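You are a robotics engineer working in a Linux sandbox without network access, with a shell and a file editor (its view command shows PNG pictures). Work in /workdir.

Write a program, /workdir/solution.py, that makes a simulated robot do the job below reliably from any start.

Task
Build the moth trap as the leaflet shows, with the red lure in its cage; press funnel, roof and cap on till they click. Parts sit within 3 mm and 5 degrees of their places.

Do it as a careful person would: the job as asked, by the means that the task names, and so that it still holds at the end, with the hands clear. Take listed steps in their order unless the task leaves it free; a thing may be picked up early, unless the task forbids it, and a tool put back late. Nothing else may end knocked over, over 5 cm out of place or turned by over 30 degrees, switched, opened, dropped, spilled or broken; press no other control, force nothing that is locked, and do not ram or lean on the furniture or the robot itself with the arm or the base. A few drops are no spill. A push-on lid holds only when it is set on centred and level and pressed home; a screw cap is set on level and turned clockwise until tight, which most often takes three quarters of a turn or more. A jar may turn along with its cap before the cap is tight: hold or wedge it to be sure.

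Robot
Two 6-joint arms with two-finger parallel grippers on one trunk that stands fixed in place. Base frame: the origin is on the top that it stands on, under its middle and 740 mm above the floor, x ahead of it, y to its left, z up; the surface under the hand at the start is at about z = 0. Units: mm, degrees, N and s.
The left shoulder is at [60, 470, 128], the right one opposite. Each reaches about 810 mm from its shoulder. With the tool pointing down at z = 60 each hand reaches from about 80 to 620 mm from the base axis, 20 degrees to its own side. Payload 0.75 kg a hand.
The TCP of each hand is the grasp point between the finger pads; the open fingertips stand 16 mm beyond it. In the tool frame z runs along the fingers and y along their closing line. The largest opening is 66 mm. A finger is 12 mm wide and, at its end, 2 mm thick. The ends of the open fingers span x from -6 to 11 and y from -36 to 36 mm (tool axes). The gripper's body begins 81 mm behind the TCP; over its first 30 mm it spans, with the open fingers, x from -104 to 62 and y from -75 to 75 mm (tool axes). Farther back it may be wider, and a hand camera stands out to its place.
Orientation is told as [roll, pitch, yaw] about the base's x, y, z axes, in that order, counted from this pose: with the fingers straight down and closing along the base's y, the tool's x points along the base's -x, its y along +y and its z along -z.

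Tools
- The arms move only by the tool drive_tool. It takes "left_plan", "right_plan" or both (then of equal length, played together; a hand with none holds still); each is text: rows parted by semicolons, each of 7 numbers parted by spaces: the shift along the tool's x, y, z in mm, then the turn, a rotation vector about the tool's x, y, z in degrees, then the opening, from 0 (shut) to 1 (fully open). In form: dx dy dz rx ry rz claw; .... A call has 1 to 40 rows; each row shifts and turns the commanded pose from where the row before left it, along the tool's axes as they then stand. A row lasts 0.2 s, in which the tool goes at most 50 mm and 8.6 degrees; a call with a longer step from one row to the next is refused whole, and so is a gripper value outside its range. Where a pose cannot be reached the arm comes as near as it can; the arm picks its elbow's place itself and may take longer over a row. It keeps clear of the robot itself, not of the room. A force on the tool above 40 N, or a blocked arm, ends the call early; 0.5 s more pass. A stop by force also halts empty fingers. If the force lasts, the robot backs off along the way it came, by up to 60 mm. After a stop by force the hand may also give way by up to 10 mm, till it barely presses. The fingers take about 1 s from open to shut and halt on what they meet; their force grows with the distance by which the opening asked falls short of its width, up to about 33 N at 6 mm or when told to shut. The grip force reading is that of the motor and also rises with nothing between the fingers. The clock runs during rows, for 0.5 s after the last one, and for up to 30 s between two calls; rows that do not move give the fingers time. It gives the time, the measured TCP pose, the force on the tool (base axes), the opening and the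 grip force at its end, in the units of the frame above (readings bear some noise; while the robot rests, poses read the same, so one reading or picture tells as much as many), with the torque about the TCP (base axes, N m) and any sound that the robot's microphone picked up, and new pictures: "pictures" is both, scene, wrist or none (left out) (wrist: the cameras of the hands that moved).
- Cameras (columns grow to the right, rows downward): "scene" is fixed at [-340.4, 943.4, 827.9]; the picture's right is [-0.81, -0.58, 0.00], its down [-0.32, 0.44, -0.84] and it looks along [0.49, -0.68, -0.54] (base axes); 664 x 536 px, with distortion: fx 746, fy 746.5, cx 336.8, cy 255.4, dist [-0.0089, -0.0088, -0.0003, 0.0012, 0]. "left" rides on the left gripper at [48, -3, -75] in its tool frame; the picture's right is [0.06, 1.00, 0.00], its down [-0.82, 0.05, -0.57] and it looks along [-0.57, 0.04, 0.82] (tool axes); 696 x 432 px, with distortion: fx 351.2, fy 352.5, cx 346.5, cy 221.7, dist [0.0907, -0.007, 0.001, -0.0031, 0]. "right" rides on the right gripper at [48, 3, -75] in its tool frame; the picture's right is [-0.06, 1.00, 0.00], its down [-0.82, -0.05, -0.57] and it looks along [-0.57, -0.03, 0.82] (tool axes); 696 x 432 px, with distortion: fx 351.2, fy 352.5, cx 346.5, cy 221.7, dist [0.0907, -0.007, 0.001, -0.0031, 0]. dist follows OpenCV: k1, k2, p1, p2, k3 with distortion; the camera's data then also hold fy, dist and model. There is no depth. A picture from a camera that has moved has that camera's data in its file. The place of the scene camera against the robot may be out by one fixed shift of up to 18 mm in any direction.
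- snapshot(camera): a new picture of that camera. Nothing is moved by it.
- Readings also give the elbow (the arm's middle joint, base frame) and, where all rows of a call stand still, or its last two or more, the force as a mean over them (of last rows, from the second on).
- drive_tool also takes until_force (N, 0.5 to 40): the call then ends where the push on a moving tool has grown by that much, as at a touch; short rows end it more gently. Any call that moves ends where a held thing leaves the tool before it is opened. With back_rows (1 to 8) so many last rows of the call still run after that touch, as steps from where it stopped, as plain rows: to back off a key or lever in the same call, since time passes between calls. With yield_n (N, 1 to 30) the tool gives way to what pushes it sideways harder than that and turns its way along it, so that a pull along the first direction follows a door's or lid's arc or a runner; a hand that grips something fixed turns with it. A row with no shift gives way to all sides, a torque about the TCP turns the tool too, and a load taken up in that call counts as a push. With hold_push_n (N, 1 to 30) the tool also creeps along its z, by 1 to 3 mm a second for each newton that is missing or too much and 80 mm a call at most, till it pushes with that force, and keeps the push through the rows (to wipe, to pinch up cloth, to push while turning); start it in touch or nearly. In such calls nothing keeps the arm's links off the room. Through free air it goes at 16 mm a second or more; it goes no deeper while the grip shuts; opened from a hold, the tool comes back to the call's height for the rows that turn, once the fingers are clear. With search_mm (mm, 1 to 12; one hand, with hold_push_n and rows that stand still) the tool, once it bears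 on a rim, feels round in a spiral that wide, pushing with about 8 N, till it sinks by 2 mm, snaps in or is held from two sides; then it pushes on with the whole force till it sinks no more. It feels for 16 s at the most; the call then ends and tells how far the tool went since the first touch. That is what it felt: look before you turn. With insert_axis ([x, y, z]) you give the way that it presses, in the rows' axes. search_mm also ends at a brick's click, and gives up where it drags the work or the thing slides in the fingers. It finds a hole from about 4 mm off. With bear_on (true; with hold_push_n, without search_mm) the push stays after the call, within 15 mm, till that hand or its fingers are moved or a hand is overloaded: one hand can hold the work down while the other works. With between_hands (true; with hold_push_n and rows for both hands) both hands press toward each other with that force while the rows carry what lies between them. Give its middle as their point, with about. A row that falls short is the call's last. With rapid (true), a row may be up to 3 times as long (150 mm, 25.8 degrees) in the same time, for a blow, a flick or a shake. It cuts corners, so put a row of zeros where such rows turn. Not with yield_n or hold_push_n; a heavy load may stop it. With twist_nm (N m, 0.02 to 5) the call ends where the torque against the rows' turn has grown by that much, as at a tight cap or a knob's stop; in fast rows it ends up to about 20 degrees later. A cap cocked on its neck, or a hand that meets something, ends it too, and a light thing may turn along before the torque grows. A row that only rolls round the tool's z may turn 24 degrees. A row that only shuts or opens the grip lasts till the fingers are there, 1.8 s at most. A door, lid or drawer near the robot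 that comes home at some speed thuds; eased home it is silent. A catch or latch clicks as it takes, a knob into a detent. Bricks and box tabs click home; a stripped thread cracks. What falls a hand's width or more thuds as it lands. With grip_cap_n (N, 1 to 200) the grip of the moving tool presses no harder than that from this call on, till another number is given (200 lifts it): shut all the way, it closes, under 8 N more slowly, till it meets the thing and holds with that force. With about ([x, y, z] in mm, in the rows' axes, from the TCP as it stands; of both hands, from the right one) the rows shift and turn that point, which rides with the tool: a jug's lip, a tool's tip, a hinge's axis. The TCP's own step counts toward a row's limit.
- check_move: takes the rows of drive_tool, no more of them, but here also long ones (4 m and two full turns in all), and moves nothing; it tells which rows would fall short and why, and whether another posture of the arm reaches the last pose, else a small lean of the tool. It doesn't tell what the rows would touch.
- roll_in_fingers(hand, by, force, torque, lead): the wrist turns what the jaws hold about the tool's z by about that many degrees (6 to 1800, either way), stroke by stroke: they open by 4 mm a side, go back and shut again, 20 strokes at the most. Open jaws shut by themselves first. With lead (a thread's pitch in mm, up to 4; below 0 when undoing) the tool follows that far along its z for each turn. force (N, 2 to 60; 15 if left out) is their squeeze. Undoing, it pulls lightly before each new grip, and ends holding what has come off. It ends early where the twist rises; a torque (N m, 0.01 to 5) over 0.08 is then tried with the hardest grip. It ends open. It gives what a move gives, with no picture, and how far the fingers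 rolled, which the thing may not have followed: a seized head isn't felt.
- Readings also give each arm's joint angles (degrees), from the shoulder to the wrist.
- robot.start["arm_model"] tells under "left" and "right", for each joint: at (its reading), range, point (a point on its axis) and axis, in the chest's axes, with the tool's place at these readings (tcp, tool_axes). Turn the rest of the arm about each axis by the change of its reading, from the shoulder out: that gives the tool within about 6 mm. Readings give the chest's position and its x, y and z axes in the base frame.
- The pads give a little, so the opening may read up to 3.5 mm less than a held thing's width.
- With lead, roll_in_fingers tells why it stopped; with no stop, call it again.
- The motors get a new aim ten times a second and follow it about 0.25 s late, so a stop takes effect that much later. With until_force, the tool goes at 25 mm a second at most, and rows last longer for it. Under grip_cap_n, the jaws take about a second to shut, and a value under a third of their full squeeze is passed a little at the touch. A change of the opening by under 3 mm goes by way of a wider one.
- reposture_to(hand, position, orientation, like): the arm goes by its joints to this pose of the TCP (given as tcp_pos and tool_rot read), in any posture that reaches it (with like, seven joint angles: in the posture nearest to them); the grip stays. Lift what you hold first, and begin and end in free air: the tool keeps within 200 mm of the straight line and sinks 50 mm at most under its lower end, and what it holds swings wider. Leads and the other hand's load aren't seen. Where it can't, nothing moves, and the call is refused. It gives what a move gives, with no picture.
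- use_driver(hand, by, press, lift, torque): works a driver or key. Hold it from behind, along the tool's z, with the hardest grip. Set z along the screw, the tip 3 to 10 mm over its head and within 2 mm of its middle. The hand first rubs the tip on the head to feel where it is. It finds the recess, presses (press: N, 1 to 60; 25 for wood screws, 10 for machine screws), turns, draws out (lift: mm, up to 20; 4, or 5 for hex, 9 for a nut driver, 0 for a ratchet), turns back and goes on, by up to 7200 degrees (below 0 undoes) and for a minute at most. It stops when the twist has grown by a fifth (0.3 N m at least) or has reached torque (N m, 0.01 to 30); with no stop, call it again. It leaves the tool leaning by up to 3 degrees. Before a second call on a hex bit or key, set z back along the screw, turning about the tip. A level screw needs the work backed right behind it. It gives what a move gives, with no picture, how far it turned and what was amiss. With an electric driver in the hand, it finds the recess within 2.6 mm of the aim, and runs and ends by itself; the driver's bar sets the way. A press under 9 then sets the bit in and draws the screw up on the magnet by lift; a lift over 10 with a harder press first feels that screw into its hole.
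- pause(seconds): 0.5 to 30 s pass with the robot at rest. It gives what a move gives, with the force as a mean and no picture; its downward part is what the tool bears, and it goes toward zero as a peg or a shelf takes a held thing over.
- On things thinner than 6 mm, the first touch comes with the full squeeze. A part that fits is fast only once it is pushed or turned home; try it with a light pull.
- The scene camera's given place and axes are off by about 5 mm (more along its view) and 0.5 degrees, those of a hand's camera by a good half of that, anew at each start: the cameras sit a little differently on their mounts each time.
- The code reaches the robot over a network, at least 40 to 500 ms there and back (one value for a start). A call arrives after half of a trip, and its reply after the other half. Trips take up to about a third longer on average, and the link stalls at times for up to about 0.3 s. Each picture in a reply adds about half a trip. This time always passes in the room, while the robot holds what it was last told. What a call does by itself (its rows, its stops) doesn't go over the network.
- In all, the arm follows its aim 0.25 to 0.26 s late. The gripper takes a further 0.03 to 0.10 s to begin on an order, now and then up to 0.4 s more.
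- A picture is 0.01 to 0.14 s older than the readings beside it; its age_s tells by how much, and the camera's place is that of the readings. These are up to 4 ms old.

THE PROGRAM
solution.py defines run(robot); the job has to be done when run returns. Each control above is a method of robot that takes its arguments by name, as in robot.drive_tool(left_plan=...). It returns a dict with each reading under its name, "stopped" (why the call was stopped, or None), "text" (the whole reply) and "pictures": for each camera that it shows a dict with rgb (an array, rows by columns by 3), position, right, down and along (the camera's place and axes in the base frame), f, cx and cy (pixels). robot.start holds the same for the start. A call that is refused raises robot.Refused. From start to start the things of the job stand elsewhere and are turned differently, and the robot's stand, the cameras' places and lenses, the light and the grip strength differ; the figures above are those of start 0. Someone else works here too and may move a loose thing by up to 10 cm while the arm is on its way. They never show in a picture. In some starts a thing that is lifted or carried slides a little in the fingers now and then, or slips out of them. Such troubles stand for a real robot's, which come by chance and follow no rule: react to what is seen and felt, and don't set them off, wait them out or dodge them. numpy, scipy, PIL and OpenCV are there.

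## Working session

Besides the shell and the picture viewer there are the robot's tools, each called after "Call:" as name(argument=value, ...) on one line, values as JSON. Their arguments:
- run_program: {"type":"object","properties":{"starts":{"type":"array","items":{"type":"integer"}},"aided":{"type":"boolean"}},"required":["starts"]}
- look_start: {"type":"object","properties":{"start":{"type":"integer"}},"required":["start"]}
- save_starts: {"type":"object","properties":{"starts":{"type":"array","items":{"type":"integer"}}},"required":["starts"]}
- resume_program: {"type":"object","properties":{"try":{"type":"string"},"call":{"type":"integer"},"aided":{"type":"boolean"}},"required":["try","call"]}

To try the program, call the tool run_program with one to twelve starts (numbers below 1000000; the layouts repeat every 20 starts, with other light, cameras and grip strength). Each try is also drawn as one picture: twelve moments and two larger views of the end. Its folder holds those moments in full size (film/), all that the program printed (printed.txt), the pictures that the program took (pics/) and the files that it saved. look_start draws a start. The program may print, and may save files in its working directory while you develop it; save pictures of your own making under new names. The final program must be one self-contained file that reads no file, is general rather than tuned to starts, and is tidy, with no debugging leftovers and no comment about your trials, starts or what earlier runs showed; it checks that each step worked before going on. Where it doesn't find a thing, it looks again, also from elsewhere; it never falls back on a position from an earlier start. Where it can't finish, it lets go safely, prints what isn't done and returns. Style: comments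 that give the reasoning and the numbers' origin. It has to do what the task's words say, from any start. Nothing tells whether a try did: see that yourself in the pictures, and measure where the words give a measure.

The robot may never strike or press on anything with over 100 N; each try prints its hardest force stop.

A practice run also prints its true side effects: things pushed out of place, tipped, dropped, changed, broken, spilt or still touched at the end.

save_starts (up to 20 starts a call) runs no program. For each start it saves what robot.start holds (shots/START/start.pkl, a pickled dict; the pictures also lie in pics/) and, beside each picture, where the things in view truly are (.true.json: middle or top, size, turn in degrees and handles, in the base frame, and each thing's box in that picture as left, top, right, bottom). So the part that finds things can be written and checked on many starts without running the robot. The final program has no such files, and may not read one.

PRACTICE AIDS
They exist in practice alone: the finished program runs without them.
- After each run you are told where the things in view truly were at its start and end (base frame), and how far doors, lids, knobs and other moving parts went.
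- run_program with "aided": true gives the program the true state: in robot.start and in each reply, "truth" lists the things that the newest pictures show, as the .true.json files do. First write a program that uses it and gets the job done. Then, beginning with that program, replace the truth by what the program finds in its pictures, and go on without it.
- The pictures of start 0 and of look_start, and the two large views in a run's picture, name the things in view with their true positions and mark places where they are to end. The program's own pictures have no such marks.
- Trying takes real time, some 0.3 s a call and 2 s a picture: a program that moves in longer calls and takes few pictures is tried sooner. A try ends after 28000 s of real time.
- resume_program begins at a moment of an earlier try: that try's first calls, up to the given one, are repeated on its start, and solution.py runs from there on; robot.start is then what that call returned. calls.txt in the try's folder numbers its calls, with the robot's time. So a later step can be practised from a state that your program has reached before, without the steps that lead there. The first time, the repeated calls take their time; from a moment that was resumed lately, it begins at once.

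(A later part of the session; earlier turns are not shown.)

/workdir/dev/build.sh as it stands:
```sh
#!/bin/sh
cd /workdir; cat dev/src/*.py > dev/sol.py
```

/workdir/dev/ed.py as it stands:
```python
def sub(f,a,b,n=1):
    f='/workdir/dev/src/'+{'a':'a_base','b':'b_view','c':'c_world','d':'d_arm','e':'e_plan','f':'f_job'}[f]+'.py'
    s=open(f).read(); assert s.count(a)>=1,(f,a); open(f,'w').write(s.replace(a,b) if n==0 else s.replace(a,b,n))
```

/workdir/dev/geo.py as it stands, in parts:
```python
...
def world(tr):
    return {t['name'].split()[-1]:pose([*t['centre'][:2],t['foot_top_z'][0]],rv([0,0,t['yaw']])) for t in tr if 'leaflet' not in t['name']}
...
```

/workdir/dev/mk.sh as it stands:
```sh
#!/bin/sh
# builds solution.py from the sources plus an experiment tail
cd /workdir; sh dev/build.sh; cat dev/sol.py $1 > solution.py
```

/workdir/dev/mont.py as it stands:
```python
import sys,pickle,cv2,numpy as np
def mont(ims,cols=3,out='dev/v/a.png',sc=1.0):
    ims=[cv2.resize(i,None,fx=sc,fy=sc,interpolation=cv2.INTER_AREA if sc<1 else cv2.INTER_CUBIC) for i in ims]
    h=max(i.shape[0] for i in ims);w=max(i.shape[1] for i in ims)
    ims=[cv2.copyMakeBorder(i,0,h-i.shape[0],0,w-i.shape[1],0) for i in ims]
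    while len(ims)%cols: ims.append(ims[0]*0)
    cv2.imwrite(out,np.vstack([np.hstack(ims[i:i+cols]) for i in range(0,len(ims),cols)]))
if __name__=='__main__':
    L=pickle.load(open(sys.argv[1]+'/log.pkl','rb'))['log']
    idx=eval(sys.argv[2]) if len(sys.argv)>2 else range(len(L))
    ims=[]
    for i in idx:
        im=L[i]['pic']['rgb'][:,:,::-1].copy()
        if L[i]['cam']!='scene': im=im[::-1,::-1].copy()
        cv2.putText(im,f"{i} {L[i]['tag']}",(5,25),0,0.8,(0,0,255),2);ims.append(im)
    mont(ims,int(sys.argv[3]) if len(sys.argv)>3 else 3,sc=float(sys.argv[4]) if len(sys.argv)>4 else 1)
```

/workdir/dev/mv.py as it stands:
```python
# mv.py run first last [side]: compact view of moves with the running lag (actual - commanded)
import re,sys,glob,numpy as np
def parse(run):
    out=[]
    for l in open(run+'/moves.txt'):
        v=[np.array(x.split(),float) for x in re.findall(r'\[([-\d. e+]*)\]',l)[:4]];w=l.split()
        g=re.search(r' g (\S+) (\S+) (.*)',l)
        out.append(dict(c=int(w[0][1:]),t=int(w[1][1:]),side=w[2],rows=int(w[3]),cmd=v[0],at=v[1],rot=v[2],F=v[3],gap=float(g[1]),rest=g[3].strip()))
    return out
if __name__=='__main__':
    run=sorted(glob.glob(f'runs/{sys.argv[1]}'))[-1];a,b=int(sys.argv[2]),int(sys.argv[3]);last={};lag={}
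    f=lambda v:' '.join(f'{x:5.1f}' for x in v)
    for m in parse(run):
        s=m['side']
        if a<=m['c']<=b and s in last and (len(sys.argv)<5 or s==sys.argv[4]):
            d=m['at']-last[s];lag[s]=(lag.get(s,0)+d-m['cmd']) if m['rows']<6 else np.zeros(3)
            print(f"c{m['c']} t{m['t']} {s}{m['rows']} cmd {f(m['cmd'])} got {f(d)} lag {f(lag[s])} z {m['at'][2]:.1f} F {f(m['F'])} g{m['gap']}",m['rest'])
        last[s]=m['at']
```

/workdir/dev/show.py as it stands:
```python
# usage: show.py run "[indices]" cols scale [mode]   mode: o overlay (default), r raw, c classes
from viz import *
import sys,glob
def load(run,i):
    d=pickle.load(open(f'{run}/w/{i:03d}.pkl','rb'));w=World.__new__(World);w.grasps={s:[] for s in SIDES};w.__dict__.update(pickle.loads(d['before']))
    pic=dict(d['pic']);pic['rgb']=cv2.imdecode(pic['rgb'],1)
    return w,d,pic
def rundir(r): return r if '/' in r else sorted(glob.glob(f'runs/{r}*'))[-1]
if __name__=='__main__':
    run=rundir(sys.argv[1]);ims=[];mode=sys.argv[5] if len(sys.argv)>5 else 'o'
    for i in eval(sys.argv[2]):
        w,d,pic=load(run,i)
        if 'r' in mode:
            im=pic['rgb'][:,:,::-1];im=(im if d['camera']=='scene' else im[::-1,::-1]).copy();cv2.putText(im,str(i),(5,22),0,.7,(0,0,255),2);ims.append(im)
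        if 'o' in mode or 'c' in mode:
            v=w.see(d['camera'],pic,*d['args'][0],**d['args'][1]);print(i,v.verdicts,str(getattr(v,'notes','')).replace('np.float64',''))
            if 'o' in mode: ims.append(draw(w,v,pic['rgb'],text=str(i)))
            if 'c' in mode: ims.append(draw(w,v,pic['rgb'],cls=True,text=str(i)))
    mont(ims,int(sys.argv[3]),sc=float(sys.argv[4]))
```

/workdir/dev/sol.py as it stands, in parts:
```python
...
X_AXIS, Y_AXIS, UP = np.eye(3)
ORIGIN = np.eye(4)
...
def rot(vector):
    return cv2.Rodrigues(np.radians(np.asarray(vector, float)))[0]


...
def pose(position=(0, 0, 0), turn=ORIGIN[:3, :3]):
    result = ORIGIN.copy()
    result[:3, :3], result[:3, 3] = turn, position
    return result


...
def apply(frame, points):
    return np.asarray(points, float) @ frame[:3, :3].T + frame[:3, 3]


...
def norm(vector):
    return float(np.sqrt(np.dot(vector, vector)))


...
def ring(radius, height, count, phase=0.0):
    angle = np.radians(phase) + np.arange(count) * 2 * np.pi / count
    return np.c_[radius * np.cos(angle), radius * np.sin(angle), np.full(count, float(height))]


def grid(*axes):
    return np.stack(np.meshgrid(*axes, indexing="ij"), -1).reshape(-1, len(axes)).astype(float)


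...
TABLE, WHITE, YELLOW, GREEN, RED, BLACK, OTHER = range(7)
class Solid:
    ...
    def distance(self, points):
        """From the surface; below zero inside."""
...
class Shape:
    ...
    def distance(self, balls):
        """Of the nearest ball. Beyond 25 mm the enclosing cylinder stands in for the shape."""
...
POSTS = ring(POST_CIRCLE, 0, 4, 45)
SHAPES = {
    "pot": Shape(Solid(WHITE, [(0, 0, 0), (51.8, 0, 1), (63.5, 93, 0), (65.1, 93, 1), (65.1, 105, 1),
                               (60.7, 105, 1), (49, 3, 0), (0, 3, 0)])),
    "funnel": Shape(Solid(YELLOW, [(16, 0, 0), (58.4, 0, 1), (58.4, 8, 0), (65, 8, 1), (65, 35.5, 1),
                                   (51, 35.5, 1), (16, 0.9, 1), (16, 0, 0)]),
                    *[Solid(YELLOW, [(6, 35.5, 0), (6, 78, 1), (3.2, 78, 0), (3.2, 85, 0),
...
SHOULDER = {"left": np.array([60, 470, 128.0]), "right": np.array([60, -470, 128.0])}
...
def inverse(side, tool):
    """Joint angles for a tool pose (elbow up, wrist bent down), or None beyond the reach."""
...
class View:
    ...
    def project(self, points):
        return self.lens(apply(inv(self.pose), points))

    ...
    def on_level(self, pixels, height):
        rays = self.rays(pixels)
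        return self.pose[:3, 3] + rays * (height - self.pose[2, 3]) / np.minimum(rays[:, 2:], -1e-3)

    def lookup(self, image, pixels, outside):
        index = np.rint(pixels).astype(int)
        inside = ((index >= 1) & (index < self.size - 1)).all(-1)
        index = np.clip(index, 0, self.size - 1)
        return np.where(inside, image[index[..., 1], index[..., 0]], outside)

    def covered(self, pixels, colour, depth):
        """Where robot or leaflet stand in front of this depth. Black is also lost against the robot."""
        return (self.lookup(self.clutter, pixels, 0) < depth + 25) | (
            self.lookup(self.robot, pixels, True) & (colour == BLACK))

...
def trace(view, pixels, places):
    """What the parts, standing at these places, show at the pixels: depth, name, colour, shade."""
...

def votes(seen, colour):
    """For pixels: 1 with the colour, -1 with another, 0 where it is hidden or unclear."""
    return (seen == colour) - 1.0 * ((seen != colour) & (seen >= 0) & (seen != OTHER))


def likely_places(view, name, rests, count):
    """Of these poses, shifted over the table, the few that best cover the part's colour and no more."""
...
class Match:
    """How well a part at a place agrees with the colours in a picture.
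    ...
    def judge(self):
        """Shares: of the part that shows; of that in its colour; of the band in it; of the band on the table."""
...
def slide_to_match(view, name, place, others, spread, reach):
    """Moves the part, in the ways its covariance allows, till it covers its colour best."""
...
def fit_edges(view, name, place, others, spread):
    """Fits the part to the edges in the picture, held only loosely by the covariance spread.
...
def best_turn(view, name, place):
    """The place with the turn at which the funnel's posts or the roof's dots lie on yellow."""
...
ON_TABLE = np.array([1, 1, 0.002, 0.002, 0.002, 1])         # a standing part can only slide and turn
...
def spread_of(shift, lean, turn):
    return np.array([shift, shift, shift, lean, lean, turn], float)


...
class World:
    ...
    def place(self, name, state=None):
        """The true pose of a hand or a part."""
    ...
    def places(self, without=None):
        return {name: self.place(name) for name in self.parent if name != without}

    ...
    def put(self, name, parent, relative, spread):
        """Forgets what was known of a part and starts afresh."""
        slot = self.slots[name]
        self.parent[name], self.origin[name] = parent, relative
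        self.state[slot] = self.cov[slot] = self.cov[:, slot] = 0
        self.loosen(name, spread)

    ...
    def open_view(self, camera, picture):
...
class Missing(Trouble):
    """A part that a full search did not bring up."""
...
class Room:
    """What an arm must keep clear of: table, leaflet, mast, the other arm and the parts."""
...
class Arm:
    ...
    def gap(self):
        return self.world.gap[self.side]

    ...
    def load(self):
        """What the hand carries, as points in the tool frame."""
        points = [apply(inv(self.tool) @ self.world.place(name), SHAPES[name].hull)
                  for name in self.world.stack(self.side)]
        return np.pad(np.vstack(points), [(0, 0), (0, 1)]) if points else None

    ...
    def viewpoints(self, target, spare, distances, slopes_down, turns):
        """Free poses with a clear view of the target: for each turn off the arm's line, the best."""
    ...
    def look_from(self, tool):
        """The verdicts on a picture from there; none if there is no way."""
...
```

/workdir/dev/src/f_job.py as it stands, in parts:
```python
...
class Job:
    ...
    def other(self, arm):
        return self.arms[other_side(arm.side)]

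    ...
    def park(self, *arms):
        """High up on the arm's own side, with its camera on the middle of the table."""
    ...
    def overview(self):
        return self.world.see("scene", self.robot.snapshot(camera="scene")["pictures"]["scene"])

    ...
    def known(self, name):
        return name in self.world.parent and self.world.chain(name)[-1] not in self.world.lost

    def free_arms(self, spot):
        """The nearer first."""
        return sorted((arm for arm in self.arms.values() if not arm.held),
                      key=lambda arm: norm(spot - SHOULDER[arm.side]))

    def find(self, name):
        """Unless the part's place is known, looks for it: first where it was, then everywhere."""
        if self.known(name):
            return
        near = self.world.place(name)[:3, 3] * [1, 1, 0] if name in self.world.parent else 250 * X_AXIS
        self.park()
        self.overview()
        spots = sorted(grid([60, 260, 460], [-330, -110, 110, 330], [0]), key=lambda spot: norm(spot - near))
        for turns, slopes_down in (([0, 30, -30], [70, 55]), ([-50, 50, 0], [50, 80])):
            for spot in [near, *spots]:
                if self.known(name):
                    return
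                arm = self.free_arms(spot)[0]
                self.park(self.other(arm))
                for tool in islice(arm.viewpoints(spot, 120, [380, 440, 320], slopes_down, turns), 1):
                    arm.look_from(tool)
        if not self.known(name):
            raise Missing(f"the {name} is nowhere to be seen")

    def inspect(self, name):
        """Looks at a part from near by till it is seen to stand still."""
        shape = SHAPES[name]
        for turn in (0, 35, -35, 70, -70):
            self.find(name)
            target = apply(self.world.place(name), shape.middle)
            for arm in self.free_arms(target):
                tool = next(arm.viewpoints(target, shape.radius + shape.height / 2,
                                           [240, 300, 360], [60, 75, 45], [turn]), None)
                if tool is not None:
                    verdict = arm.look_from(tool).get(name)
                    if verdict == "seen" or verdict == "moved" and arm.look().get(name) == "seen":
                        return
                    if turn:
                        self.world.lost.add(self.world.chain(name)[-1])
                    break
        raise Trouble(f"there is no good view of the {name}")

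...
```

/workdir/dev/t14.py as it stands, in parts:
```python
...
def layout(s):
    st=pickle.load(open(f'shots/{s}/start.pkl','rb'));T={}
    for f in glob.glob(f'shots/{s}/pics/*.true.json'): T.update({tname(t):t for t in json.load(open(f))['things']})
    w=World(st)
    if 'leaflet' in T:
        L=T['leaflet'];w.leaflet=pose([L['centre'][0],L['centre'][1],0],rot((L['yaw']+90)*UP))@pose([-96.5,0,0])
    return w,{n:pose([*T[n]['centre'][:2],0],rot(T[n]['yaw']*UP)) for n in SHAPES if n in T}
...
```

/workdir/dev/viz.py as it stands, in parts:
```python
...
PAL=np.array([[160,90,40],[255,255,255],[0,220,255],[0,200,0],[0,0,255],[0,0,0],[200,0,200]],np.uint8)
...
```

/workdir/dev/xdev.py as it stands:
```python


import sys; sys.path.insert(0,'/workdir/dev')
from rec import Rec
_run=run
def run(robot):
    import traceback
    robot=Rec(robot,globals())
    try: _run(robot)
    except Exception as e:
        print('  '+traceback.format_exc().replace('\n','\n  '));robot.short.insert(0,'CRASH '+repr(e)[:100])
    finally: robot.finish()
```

```bash
cd /workdir/dev; python - <<'EOF'
from ed import sub
sub('b','''        spots = self.project(grid(np.arange(-40, 640, 8), np.arange(-560, 560, 8), [0]))
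        spots = spots[self.lookup(self.clutter, spots, 0) == np.inf].astype(int)
''','''        spots = grid(*[np.arange(2, size, 5) for size in self.size])
        over_table = (abs(self.on_level(spots, 0)[:, :2] - [300, 0]) < [340, 560]).all(1)
        spots = spots[over_table & (self.lookup(self.clutter, spots, 0) == np.inf)].astype(int)
''')
EOF
cd /workdir; sh dev/build.sh; cat dev/t14.py; cat dev/viz.py; ls shots; python - <<'EOF'
import json,glob,numpy as np
P={}
for f in glob.glob('/workdir/shots/*/pics/*scene.true.json'):
    d=json.load(open(f)); d=d if isinstance(d,list) else d.get('things',d)
    for t in d: P.setdefault(t['name'],[]).append(t['centre'])
for k,v in P.items(): print(k,len(v),np.min(v,0),np.max(v,0))
EOF
```

```text
from viz import *
import json,glob,sys,time
def layout(s):
    st=pickle.load(open(f'shots/{s}/start.pkl','rb'));T={}
    for f in glob.glob(f'shots/{s}/pics/*.true.json'): T.update({tname(t):t for t in json.load(open(f))['things']})
    w=World(st)
    if 'leaflet' in T:
        L=T['leaflet'];w.leaflet=pose([L['centre'][0],L['centre'][1],0],rot((L['yaw']+90)*UP))@pose([-96.5,0,0])
    return w,{n:pose([*T[n]['centre'][:2],0],rot(T[n]['yaw']*UP)) for n in SHAPES if n in T}
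if __name__=='__main__':
  for s in eval(sys.argv[1]):
    w,P=layout(s);t=time.time();out=[];Q=dict(P)
    for n in SEATS:
        if n not in Q: out.append(n+' ?');Q[n]=None
        else:
            g=plan_fitting(w,n,{k:v for k,v in Q.items() if v is not None});out.append(f'{n} {g.side[0]}{g.cost:.1f}' if g else n+' NONE')
        Q[n]=Q[SEATS[n].base]@pose(SEATS[n].height*UP)
    g=best_grasp(w,'pot',P,lambda *a:0)
    print(s,P['pot'][:2,3],f'pot {g.side[0]}{g.cost:.1f}' if g else 'pot NONE',*out,f'{time.time()-t:.1f}s')
from sol import *
from mont import mont
import pickle
np.set_printoptions(precision=2,suppress=True,linewidth=170)
PAL=np.array([[160,90,40],[255,255,255],[0,220,255],[0,200,0],[0,0,255],[0,0,0],[200,0,200]],np.uint8)
def draw(w,v,rgb,sc=1,cls=False,text=''):
    im=(PAL[v.colours] if cls else rgb[:,:,::-1]).copy()
    m=np.isfinite(v.clutter);im[m]=(im[m]*.7+np.array([0,40,70])).astype(np.uint8)
    im=cv2.resize(im,None,fx=sc,fy=sc,interpolation=cv2.INTER_CUBIC)
    for n,p in w.places().items():
        e=visible_edges(v,n,p,w.places(n))
        if e is None: continue
        col={'seen':(255,0,255),'moved':(255,255,0)}.get(v.verdicts.get(n),(0,0,255))
        for u in v.project(apply(p,e[0])): cv2.circle(im,tuple(np.round(((u+.5)*sc-.5)*16).astype(int)),14,col,-1,cv2.LINE_AA,4)
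    if v.camera!='scene': im=im[::-1,::-1].copy()
    cv2.putText(im,text,(5,22),0,.7,(0,0,255),2)
    return im
def tname(t): return t['name'].split()[-1]
0
1
10
11
12
13
14
15
16
17
18
19
2
3
4
5
6
7
8
9
trap pot 20 [103.  -8.  53.] [518. 396.  53.]
lure cage 20 [  96. -193.   27.] [432. 288.  27.]
moth lure 20 [ 16. -61.  11.] [430. 348.  11.]
trap funnel 20 [-53. 182.  44.] [376. 391.  44.]
trap roof 20 [  39. -311.   20.] [500. -55.  20.]
trap cap 20 [  73. -242.   13.] [490. 172.  13.]
trap leaflet 19 [329. 188. 133.] [650. 421. 133.]
```

```bash
cd /workdir/dev; python - <<'EOF'
from ed import sub
old=open('src/f_job.py').read()
a=old.index('    def find(self, name):'); b=old.index('    def inspect(self, name):')
sub('f', old[a:b], '''    def find(self, name):
        """Unless the part's place is known, looks for it: first where it was, then everywhere."""
        if self.known(name):
            return
        near = self.world.place(name)[:3, 3] * [1, 1, 0] if name in self.world.parent else 250 * X_AXIS
        self.park()
        self.overview()
        spots = grid(range(-100, 621, 60), range(-540, 541, 60), [20])
        spots = spots[np.linalg.norm(spots - near, axis=1).argsort()]
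        for turn in (0, -50, 50):       # each round looks from another side
            unseen = np.ones(len(spots), bool)
            for arm in self.free_arms(near):
                for i, spot in enumerate(spots):
                    if self.known(name):
                        return
                    if unseen[i] and norm(spot - SHOULDER[arm.side]) < 700:
                        self.park(self.other(arm))
                        tool = next(arm.viewpoints(spot, 40, [380, 440, 320], [70, 55, 85],
                                                   turn + np.array([0, 35, -35, 80, -80])), None)
                        if tool is not None and arm.look_from(tool):
                            unseen &= ~in_view(arm.view, spots, self.world.places(name))
        if not self.known(name):
            raise Missing(f"the {name} is nowhere to be seen")

''')
sub('b','''def votes(seen, colour):''','''def in_view(view, points, places):
    """Which of the points the picture shows, near enough for the smallest part to span 9 pixels."""
    pixels, depth = view.project(points), view.depth(points)
    return ~view.covered(pixels, BLACK, depth) & (depth < np.minimum(trace(view, pixels, places)[0], 500))


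def votes(seen, colour):''')
EOF
cd /workdir; sh dev/build.sh; cat > dev/t27.py <<'EOF'
from t14 import *
# offline coverage of the search
class Fake:
    class Refused(Exception): pass
def setarm(w,side,tool):
    w.read[side]=tool;w.joints[side]=inverse(side,tool);w.gap[side]=66
ims=[]
for s in eval(sys.argv[1]):
    w,P=layout(s);st=pickle.load(open(f'shots/{s}/start.pkl','rb'));f=Fake();f.start=st
    job=Job(f);job.world=w
    for a in job.arms.values(): a.world=w
    for n,p in P.items():
        if n!='cage': w.put(n,None,p,spread_of(1,1,1))
    fine=grid(np.arange(-120,621,10),np.arange(-560,561,10),[0]);count=np.zeros(len(fine));first=np.full(len(fine),-1);N=[0];fail=[0]
    def move(self,*path): setarm(w,self.side,path[-1])
    def look(self):
        pic=dict(st['pictures'][self.side]);c=w.read[self.side]@w.given_mount[self.side]
        pic.update(position=c[:3,3],right=c[:3,0],down=c[:3,1],along=c[:3,2]);w.mount_known={'left','right'}
        v=self.view=w.open_view(self.side,pic);N[0]+=1
        ok=np.mean([in_view(v,fine+o,w.places()) for o in np.vstack([ring(10,5,3),ring(10,45,3)])],0)>.8
        count[:]+=ok;first[ok&(first<0)]=N[0]
        return {'x':1}
    Arm.move=move;Arm.look=look;Job.overview=lambda self:None
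    t=time.time()
    try: job.find('cage')
    except Missing: pass
    room=Room(w,'left',alone=True);free=np.array([room.distance(np.array([[*p[:2],20,15]]),-99)>0 for p in fine])
    print(s,N,'views',round(time.time()-t),'s; unseen free share',((count==0)&free).sum()/free.sum(),'first pct',np.percentile(first[first>0],[50,80,95,100]),flush=True)
    im=cv2.applyColorMap(np.clip(first*6,0,255).astype(np.uint8).reshape(75,113),cv2.COLORMAP_JET);im[(count==0).reshape(75,113)]=255;im[~free.reshape(75,113)]=0
    ims.append(cv2.resize(im[::-1,::-1],None,fx=4,fy=4,interpolation=cv2.INTER_NEAREST))
mont(ims,3,sc=1)
EOF
export OMP_NUM_THREADS=1; python dev/t27.py "[18,13,1]"
```

```text
18 [123] views 38 s; unseen free share 0.0 first pct [ 12.  30.  34. 122.]
13 [139] views 42 s; unseen free share 0.0010053619302949062 first pct [ 14.  35.  40. 138.]
1 [113] views 33 s; unseen free share 0.002013942680092951 first pct [ 12.  26.  31. 112.]
```

View /workdir/dev/v/a.png

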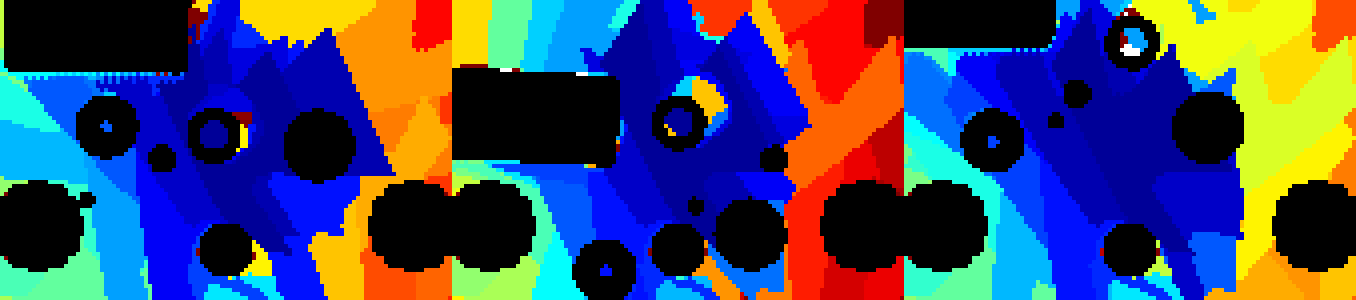

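```bash
cd /workdir/dev; python - <<'EOF'
from ed import sub
old=open('src/f_job.py').read()
a=old.index('        spots = grid(range(-100, 621, 60)'); b=old.index('        if not self.known(name):\n            raise Missing')
sub('f', old[a:b], '''        table = grid(range(-100, 621, 60), range(-540, 541, 60), [20])
        for turn in (0, -50, 50):       # each round looks from another side
            spots = table[np.linalg.norm(table - near, axis=1).argsort()]
            while len(spots) and not self.known(name):
                spot, spots, arm = spots[0], spots[1:], self.free_arms(spots[0])[0]
                self.park(self.other(arm))
                tool = next(arm.viewpoints(spot, 40, [380, 440, 320], [70, 55, 85],
                                           turn + np.array([0, 35, -35, 80, -80])), None)
                if tool is not None and arm.look_from(tool) and len(spots):
                    spots = spots[~in_view(arm.view, spots, self.world.places(name))]
''')
EOF
cd /workdir; sh dev/build.sh; export OMP_NUM_THREADS=1; python dev/t27.py "[18,13,1]"
```

```text
18 [121] views 38 s; unseen free share 0.0 first pct [ 10.  19.  27. 120.]
13 [127] views 39 s; unseen free share 0.0008378016085790885 first pct [ 12.  24.  33. 126.]
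1 [106] views 31 s; unseen free share 0.004337722695584818 first pct [ 10.  18.  26. 105.]
```

View /workdir/dev/v/a.png

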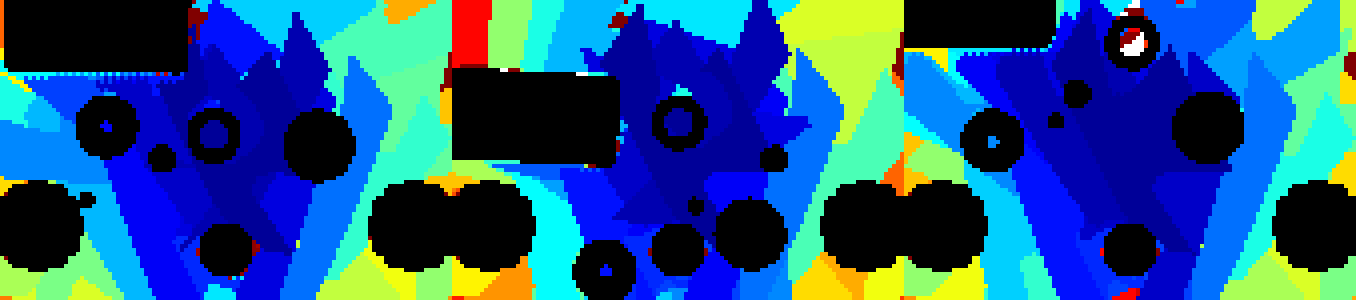

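```bash
cd /workdir; sh dev/mk.sh dev/xdev.py
```

```text
(no output)
```

Call:
run_program(starts=[58,62], aided=true)

```text
start 58: the program ran to its end; ended at 439 s after 203 calls; force stops 0; side effects: none; picture: runs/028_start58/film.png
truly, at the start (base frame, mm): trap pot middle [286.0, 30.0, 53.0], turned 7.0 degrees; lure cage middle [96.0, 273.0, 27.0], turned -82.0 degrees; moth lure middle [126.0, 348.0, 11.0], turned 72.0 degrees; trap funnel middle [308.0, 298.0, 44.0], turned -150.0 degrees; trap roof middle [260.0, -232.0, 20.0], turned -40.0 degrees; trap cap middle [227.0, 158.0, 13.0], turned 31.0 degrees; trap leaflet middle [553.0, 322.0, 133.0], turned -91.0 degrees
truly, at the end (base frame, mm): trap pot middle [286.0, 29.0, 53.0], turned 6.0 degrees; lure cage middle [287.0, 29.0, 202.0], turned 10.0 degrees; trap funnel middle [286.0, 29.0, 141.0], turned -179.0 degrees; trap roof middle [286.0, 29.0, 195.0], turned 1.0 degrees; trap cap middle [286.0, 29.0, 220.0], turned 57.0 degrees; trap leaflet middle [553.0, 322.0, 133.0], turned -91.0 degrees
[c137] Trouble: the left arm was stopped (out of reach).
[c203] The trap is built.

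start 62: the program ran to its end; ended at 1645 s after 384 calls; force stops 0; side effects: none; picture: runs/028_start62/film.png
truly, at the start (base frame, mm): trap pot middle [421.0, 92.0, 53.0], turned 33.0 degrees; lure cage middle [413.0, -73.0, 27.0], turned -41.0 degrees; moth lure middle [296.0, 67.0, 11.0], turned 29.0 degrees; trap funnel middle [327.0, 373.0, 44.0], turned 115.0 degrees; trap roof middle [199.0, -170.0, 20.0], turned -24.0 degrees; trap cap middle [232.0, 114.0, 13.0], turned 112.0 degrees; trap leaflet middle [633.0, 366.0, 133.0], turned -92.0 degrees
truly, at the end (base frame, mm): trap pot middle [421.0, 92.0, 53.0], turned 33.0 degrees; lure cage middle [413.0, -73.0, 27.0], turned -41.0 degrees; moth lure middle [296.0, 67.0, 11.0], turned 29.0 degrees; trap funnel middle [327.0, 373.0, 44.0], turned 115.0 degrees; trap roof middle [199.0, -170.0, 20.0], turned -24.0 degrees; trap cap middle [232.0, 114.0, 13.0], turned 112.0 degrees
[c383] Trouble: the roof is nowhere to be seen.
[c384] Not fitted: funnel, roof, cage, lure, cap
```

```bash
cd /workdir; export OMP_NUM_THREADS=1; head -24 runs/028_start62/log.txt | cut -c1-150; tail -4 runs/028_start62/log.txt; head -14 runs/027_start62/log.txt | cut -c1-150; python dev/show.py 028_start62 "[0,2,3]" 3 0.62 roc 2>&1 | cut -c1-300; grep -B8 -A3 "out of reach" runs/028_start58/log.txt | cut -c1-150; python dev/mv.py 028_start58 133 139
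```

```text
  #0 c0 t0 scene pot:m(5,-17,-1) funnel:m(5,-15,-0) cap:m(4,-17,-0) lure:m(5,-17,-0)
  #1 c0 t0 left pot:s(-2,-0,-1) funnel:s(-1,-0,-0) lure:s(-2,-0,-0) cage:m(-3,0,-1)
  #2 c0 t0 right pot:s(-1,2,-1)
  #3 c4 t11 right pot:s(-1,-3,-0) cap:s(-2,-4,-0) cage:s(-0,-4,-1) lure:s(-1,-4,-0)
  #4 c6 t17 right funnel:s(-2,-2,-0) cap:s(-2,-3,-0) cage:s(-1,-4,-1)
  #5 c8 t23 right pot:s(1,0,-0) cage:s(1,-1,-1)
  #6 c10 t28 right pot:s(0,1,-0) funnel:s(-0,1,-0) cage:s(0,-0,-1) lure:s(0,0,-0)
  #7 c12 t32 left pot:s(-1,1,-0) cage:s(-0,-0,-1) lure:s(-1,-0,-0)
  #8 c14 t35 left cap:s(-2,-1,-0) lure:s(-1,-0,-0)
  #9 c16 t42 left pot:s(-1,1,-0) funnel:s(-2,1,-0) cage:s(-1,-0,-1)
  #10 c18 t47 left pot:s(-1,1,-0) funnel:s(-2,1,-0) cap:s(-2,-1,-0) cage:s(-1,-0,-1) lure:s(-1,-0,-0)
  #11 c19 t47 scene pot:s(-1,1,-0) funnel:s(-2,1,-0) cap:s(-2,-1,-0) cage:s(-1,-0,-1) lure:s(-1,-0,-0)
  #12 c20 t47 scene pot:s(-1,0,-0) funnel:s(-2,1,-0) cap:s(-2,-1,-0) cage:s(-1,-0,-1) lure:s(-1,-0,-0)
  #13 c22 t58 left pot:s(-1,1,-0) cap:s(-2,-0,-0) cage:s(-1,0,-1) lure:s(-1,-0,-0)
  #14 c24 t63 left pot:s(-1,1,-0) cap:s(-2,-1,-0) cage:s(-1,-0,-1) lure:s(-1,-0,-0)
  #15 c26 t67 left pot:s(-1,1,-0) funnel:s(-2,1,-0) cage:s(-1,0,-1) lure:s(-1,-0,-0)
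  #16 c29 t76 right pot:s(-2,0,-0) funnel:s(-2,1,-0) cap:s(-2,-0,-0) lure:s(-2,-0,-0)
  #17 c32 t85 left pot:s(-2,0,-0) cap:s(-2,-0,-0) cage:s(-2,-0,-1) lure:s(-2,-0,-0)
  #18 c34 t90 left funnel:s(-2,1,-0) cap:s(-2,-1,-0) cage:s(-2,-0,-1) lure:s(-2,-0,-0)
  #19 c36 t94 left cap:s(-2,-1,-0) cage:s(-2,-0,-1) lure:s(-2,-0,-0)
  #20 c39 t106 right funnel:s(-2,1,-0)
  #21 c42 t120 left pot:s(-1,0,-0) cage:s(-2,-0,-1)
  #22 c44 t125 left pot:s(-1,0,-0) cage:s(-2,-0,-1) lure:s(-2,-0,-0)
  #23 c47 t136 right pot:s(-1,0,-0) funnel:s(-2,1,-0) cap:s(-2,-1,-0) cage:s(-2,-0,-1) lure:s(-2,-0,-0)
Trouble: the roof is nowhere to be seen.
Not fitted: funnel, roof, cage, lure, cap
  leaflet [634.8 358.3   0. ] -91.0
  end: 132 pictures, 1406 s real, 96 s cpu
  #0 c0 t0 scene pot:m(5,-17,-1) funnel:m(5,-15,-0) cap:m(5,-17,-0) lure:m(5,-16,-0)
  #1 c0 t0 left pot:s(-2,-0,-1) funnel:s(-1,-0,-0) lure:s(-2,-0,-0) cage:m(-3,0,-1)
  #2 c0 t0 right pot:s(-2,-2,-0) cage:s(-2,-2,-1)
  #3 c4 t12 right pot:s(-2,-1,-0) cap:s(-3,-1,-0) cage:s(-3,-2,-1) lure:s(-2,-1,-0)
  #4 c6 t16 right funnel:s(-1,-1,-0) cap:s(-2,-1,-0) cage:s(-1,-1,-1)
  #5 c8 t23 right pot:s(-0,0,-0) cage:s(-1,-0,-1)
  #6 c10 t28 right pot:s(0,0,-0) funnel:s(0,1,-0) cage:s(-0,-0,-1) lure:s(0,0,-0)
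  #7 c12 t32 left pot:s(-0,-0,-0) cage:s(-1,-1,-1) lure:s(-1,-0,-0)
  #8 c14 t36 left cap:s(-2,-1,-0) lure:s(-1,-0,-0)
  #9 c16 t43 left pot:s(-1,0,-0) funnel:s(-2,1,-0) cage:s(-1,-0,-1)
  #10 c18 t48 left pot:s(-2,1,-0) funnel:s(-3,1,-0) cap:s(-2,0,-0) cage:s(-2,1,-1) lure:s(-2,0,-0)
  #11 c19 t48 scene pot:s(-2,1,-0) funnel:s(-2,1,-0) cap:s(-2,0,-0) cage:s(-2,0,-1) lure:s(-2,0,-0)
  #12 c20 t48 scene pot:s(-2,1,-0) funnel:s(-2,1,-0) cap:s(-2,-0,-0) cage:s(-2,0,-1) lure:s(-2,0,-0)
  #13 c22 t59 left pot:s(-2,1,-0) cap:s(-2,0,-0) cage:s(-2,1,-1) lure:s(-2,0,-0)
0 {'pot': 'moved', 'funnel': 'moved', 'cap': 'moved', 'lure': 'moved'} [('pot', (1.0), (0.96), (0.01), (0.81), (3.4)), ('funnel', (1.0), (0.99), (0.0), (0.97), (0.6)), ('cap', (1.0), (0.98), (0.08), (0.91), (1.4)), ('lure', (1.0), (0.92), (0.0), (1.0), (0.3))]
2 {'pot': 'seen', 'funnel': 'hidden', 'cap': 'hidden', 'cage': None, 'lure': 'hidden'} [('pot', (0.36), (0.99), (0.01), (0.81), (4.2)), ('cage', (1.0), (0.93), (0.01), (0.7), (34.4))]
3 {'pot': 'seen', 'funnel': 'hidden', 'cap': 'seen', 'cage': 'seen', 'lure': 'seen'} [('pot', (0.95), (1.0), (0.22), (0.55), (20.4)), ('cap', (1.0), (1.0), (0.03), (0.9), (15.8)), ('cage', (1.0), (0.88), (0.0), (0.93), (14.3)), ('lure', (1.0), (0.96), (0.0), (1.0), (1.9))]
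  #49 c128 t277 right roof:s(0,-3,0) cage:s(0,-4,1) lure:s(0,-2,-0)
   doubt 0.36 [  16.7   -0.2   44.1 -167.2  -41.2   29.7]
   aim 0 0.17 -2.8
   dip 5.5 5.0 [-0.1 -1.5] -2.8 
  #50 c135 t288 right roof:s(0,-3,0) cage:s(0,-3,-0) lure:s(0,-2,-0)
   seated seen [ 0.3  0.  -0.1 -0.2 -0.6 -0. ]
STEP lure
   plan lure (9.7, 'left', 50, 0, 31)
Trouble: the left arm was stopped (out of reach).
STEP lure
   plan lure (np.float64(9.8), 'left', 50, 0, 66.0)
  #51 c140 t316 left
c133 t286 l6 cmd   1.4  -1.7  57.7 got  -0.2   1.2  62.3 lag   0.0   0.0   0.0 z 301.9 F  -1.5   4.3  -2.9 g42.8 
c134 t288 l3 cmd   0.0   0.0   0.0 got   0.2  -0.4   0.0 lag   0.2  -0.4   0.0 z 301.9 F  -1.0   4.2  -3.6 g66.2 
c136 t294 r20 cmd -203.7 -129.0  23.3 got -134.8 -215.2  -3.8 lag   0.0   0.0   0.0 z 341.2 F   1.0   1.0   1.2 g65.5 
c137 t302 l36 cmd  47.5 206.0 -310.1 got -148.6 322.6 -209.3 lag   0.0   0.0   0.0 z 92.6 F  -0.1  -0.4   1.5 g66.2 
c138 t308 l27 cmd -72.6  76.8 258.2 got  55.0  -9.5 247.2 lag   0.0   0.0   0.0 z 339.8 F  -0.3  -0.3  -2.6 g66.2 
c139 t316 l31 cmd 103.9 113.1 -216.7 got -61.8  -7.9 -250.6 lag   0.0   0.0   0.0 z 89.2 F   0.3  -0.3  -0.4 g66.2 
```

View /workdir/dev/v/a.png

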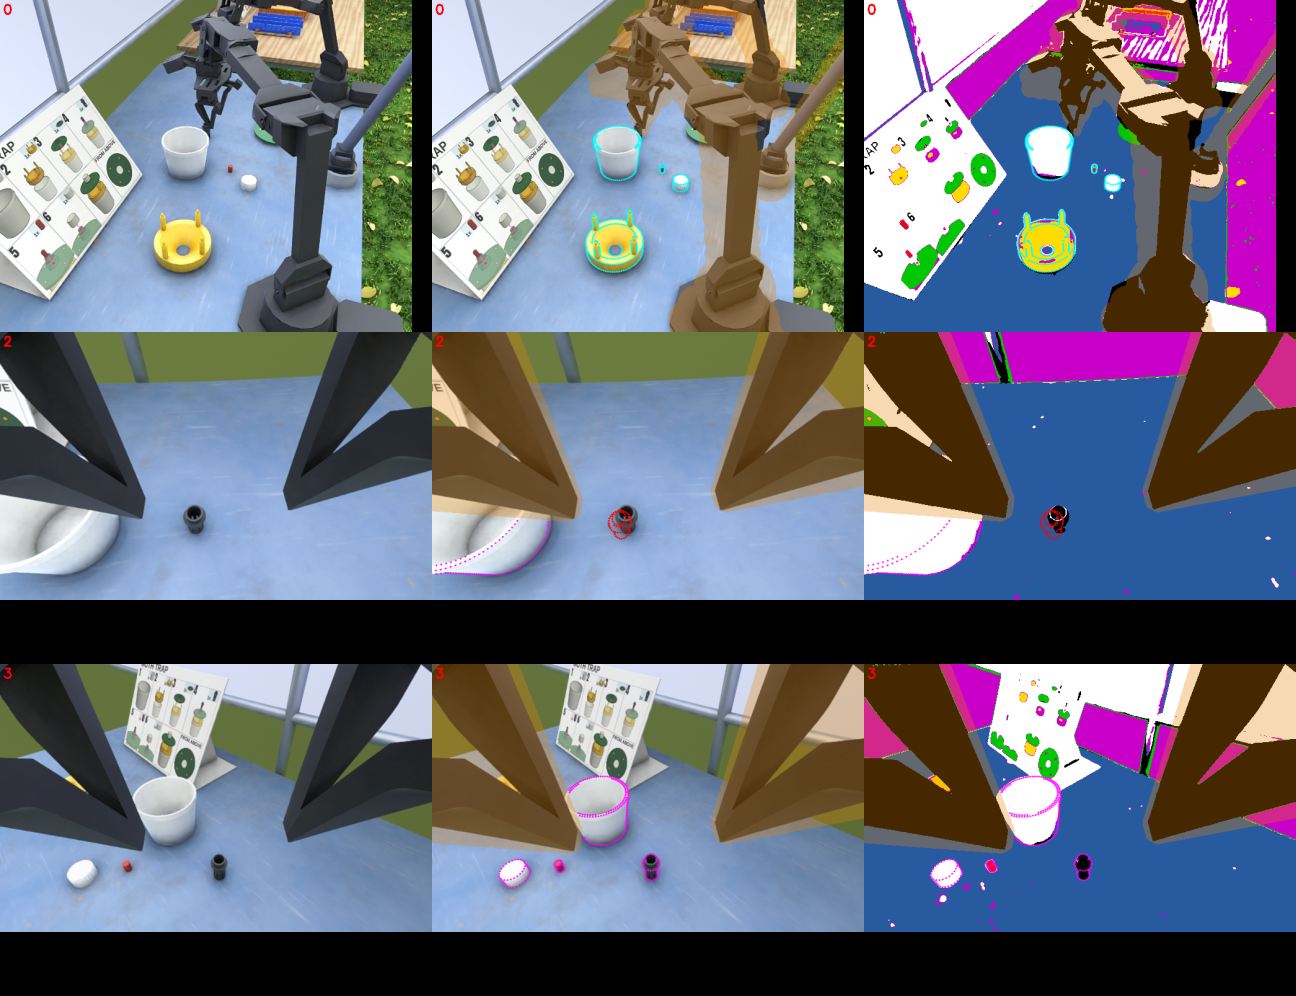

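```bash
cd /workdir; export OMP_NUM_THREADS=1; grep -n "roof:" runs/027_start62/log.txt | head -3 | cut -c1-120; cat > dev/t28.py <<'EOF'
from show import *
run=rundir(sys.argv[1]);name=sys.argv[2]
for i in eval(sys.argv[3]):
    w,d,pic=load(run,i);view=w.open_view(d['camera'],pic);shape=SHAPES[name]
    c=np.array(d['truth'][name]['centre']);others={o:p for o,p in w.places(name).items() if o not in w.lost}
    j=Match(view,name,pose(c*[1,1,0]),others).judge()
    if j[0]<0.5: continue
    out=[]
    spread = np.diag((spread_of(30, 1, 8) * ON_TABLE) ** 2)
    for place in likely_places(view,name,[ORIGIN],3):
        reach = 0.4 * shape.radius * view.focal[0] / view.depth(place[:3, 3])
        place, marks = best_turn(view, name, slide_to_match(view, name, place, others, spread, reach))
        fit = fit_edges(view, name, place, others, spread + np.eye(6))
        out.append(f'[err {norm((place[:3,3]-c)[:2]):.0f} marks {marks:.2f} share {fit and round(fit.share,2)} {fit and np.round(Match(view, name, fit.pose, others).judge(),2)}]')
    print(i,d['camera'],round(view.depth(c)),np.round(j,2),*out)
EOF
python dev/t28.py 028_start62 roof "range(60)" | cut -c1-200
```

```text
15:  #14 c25 t70 right pot:s(-2,1,-0) funnel:s(-2,2,-0) cap:s(-2,0,-0) cage:s(-2,1,-1) lure:s(-2,0,-0) roof:m(-2,-1,0)
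18:  #15 c28 t100 left pot:s(-1,1,-0) roof:s(-2,-1,-0) cage:s(-2,0,-1)
30:  #21 c52 t137 left pot:s(-2,-1,-0) roof:s(-2,-1,-0)
4 right 366 [0.77 0.96 0.05 0.93] [err 6 marks 0.94 share 0.94 [0.7  1.   0.03 0.94]]
6 right 383 [0.64 0.97 0.01 0.99] [err 1 marks 0.00 share 0.73 [0.63 1.   0.02 0.98]]
7 left 458 [0.98 0.98 0.01 0.98] [err 2 marks 0.00 share 0.64 [0.98 1.   0.02 0.96]]
8 left 556 [0.91 0.98 0.05 0.95] [err 4 marks 0.00 share 0.66 [0.91 1.   0.03 0.97]]
11 scene 1273 [0.51 1.   0.06 0.91] [err 3 marks 0.00 share 0.67 [0.5  1.   0.03 0.96]]
12 scene 1273 [0.52 1.   0.03 0.96] [err 3 marks 0.00 share 0.68 [0.52 1.   0.03 0.96]]
13 left 440 [0.5  0.99 0.   0.99] [err 2 marks 0.00 share 0.73 [0.48 1.   0.01 0.98]]
16 right 345 [0.92 0.99 0.03 0.95] [err 1 marks 0.00 share 0.68 [0.88 1.   0.02 0.96]]
18 left 576 [1.   0.99 0.04 0.95] [err 4 marks 0.00 share 0.64 [1.   1.   0.04 0.95]]
20 right 297 [0.51 0.96 0.   1.  ] [err 4 marks 0.00 share 0.7 [0.5  1.   0.01 0.99]]
23 right 416 [1.   0.99 0.05 0.95] [err 3 marks 0.00 share 0.7 [1.   1.   0.02 0.98]]
24 left 634 [1.   0.98 0.05 0.93] [err 7 marks 0.00 share 0.82 [1.   1.   0.02 0.96]]
25 left 429 [0.72 0.99 0.01 0.98] [err 2 marks 0.00 share 0.61 [0.73 1.   0.   0.99]]
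28 right 372 [0.98 1.   0.03 0.97] [err 2 marks 0.75 share 0.93 [0.98 1.   0.01 0.99]]
31 right 360 [0.82 0.99 0.06 0.94] [err 3 marks 0.44 share 1.0 [0.83 0.99 0.01 0.98]]
36 right 536 [0.83 0.99 0.07 0.92] [err 7 marks 0.00 share 0.63 [0.84 1.   0.03 0.96]]
39 right 376 [0.88 0.99 0.06 0.94] [err 6 marks 0.00 share 0.7 [0.87 1.   0.01 0.98]]
49 left 415 [1.   0.99 0.04 0.96] [err 3 marks 0.00 share 0.78 [1.   1.   0.03 0.97]]
51 left 544 [1.   0.99 0.03 0.96] [err 2 marks 0.00 share 0.69 [1.   1.   0.02 0.97]]
52 left 463 [0.78 0.98 0.01 0.98] [err 3 marks 0.00 share 0.72 [0.77 1.   0.01 0.98]]
53 left 616 [1.   1.   0.04 0.95] [err 3 marks 0.00 share 0.92 [1.   1.   0.03 0.95]]
56 left 375 [0.56 1.   0.06 0.94] [err 5 marks 0.00 share 0.75 [0.57 1.   0.01 0.99]]
57 right 415 [0.66 1.   0.04 0.94] [err 3 marks 0.00 share 0.71 [0.68 1.   0.   0.99]]
```

```bash
cd /workdir; export OMP_NUM_THREADS=1; cat > dev/t29.py <<'EOF'
from show import *
run=rundir(sys.argv[1]);ims=[]
for i in eval(sys.argv[2]):
    w,d,pic=load(run,i);v=w.open_view(d['camera'],pic);c=np.array(d['truth']['roof']['centre']);u=v.project(c).astype(int);h=int(100*v.focal[0]/v.depth(c))
    red, green, blue = np.moveaxis(np.log(v.image + 4), -1, 0);tone=w.tone[d['camera']]
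    sl=np.s_[max(u[1]-h,0):u[1]+h,max(u[0]-h,0):u[0]+h]
    for im in (pic['rgb'][:,:,::-1],PAL[v.colours]): ims.append(cv2.resize(im[sl],(300,300),interpolation=cv2.INTER_NEAREST))
    P=pose(c*[1,1,0],rot(d['truth']['roof']['yaw']*UP))
    for p in v.project(apply(P,POSTS+16*UP)).astype(int):
        s2=np.s_[p[1]-7:p[1]+8,p[0]-7:p[0]+8];k=np.unravel_index((red-green)[s2].argmax(),(15,15))
        print(i,v.image[s2][k].round(),'bluish %.2f reddish %.2f'%((blue-red)[s2][k]-tone[0],(red-green)[s2][k]+tone[0]/2+tone[1]-.2),'body',v.image[s2][0,0].round())
mont(ims,4,sc=1)
EOF
python dev/t29.py 028_start62 "[7,16,23,28]"
```

```text
7 [254. 253. 152.] bluish -0.85 reddish -0.05 body [130. 193. 152.]
7 [240. 237. 133.] bluish -0.92 reddish -0.04 body [116. 186. 139.]
7 [253. 253. 151.] bluish -0.85 reddish -0.05 body [102. 180. 124.]
7 [253. 254. 150.] bluish -0.86 reddish -0.05 body [105. 178. 128.]
16 [255. 255. 168.] bluish -0.78 reddish -0.03 body [125. 193. 154.]
16 [255. 255. 163.] bluish -0.81 reddish -0.03 body [117. 191. 146.]
16 [255. 255. 164.] bluish -0.81 reddish -0.03 body [125. 191. 148.]
16 [255. 255. 170.] bluish -0.77 reddish -0.03 body [133. 194. 155.]
23 [250. 249. 160.] bluish -0.81 reddish -0.03 body [115. 182. 145.]
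23 [251. 252. 155.] bluish -0.85 reddish -0.03 body [106. 177. 132.]
23 [253. 251. 153.] bluish -0.87 reddish -0.02 body [116. 183. 140.]
23 [251. 249. 159.] bluish -0.82 reddish -0.02 body [128. 187. 153.]
28 [229. 228. 139.] bluish -0.86 reddish -0.03 body [105. 167. 132.]
28 [231. 228. 130.] bluish -0.92 reddish -0.03 body [ 93. 158. 116.]
28 [231. 229. 140.] bluish -0.86 reddish -0.03 body [106. 168. 127.]
28 [228. 226. 143.] bluish -0.82 reddish -0.03 body [117. 173. 141.]
```

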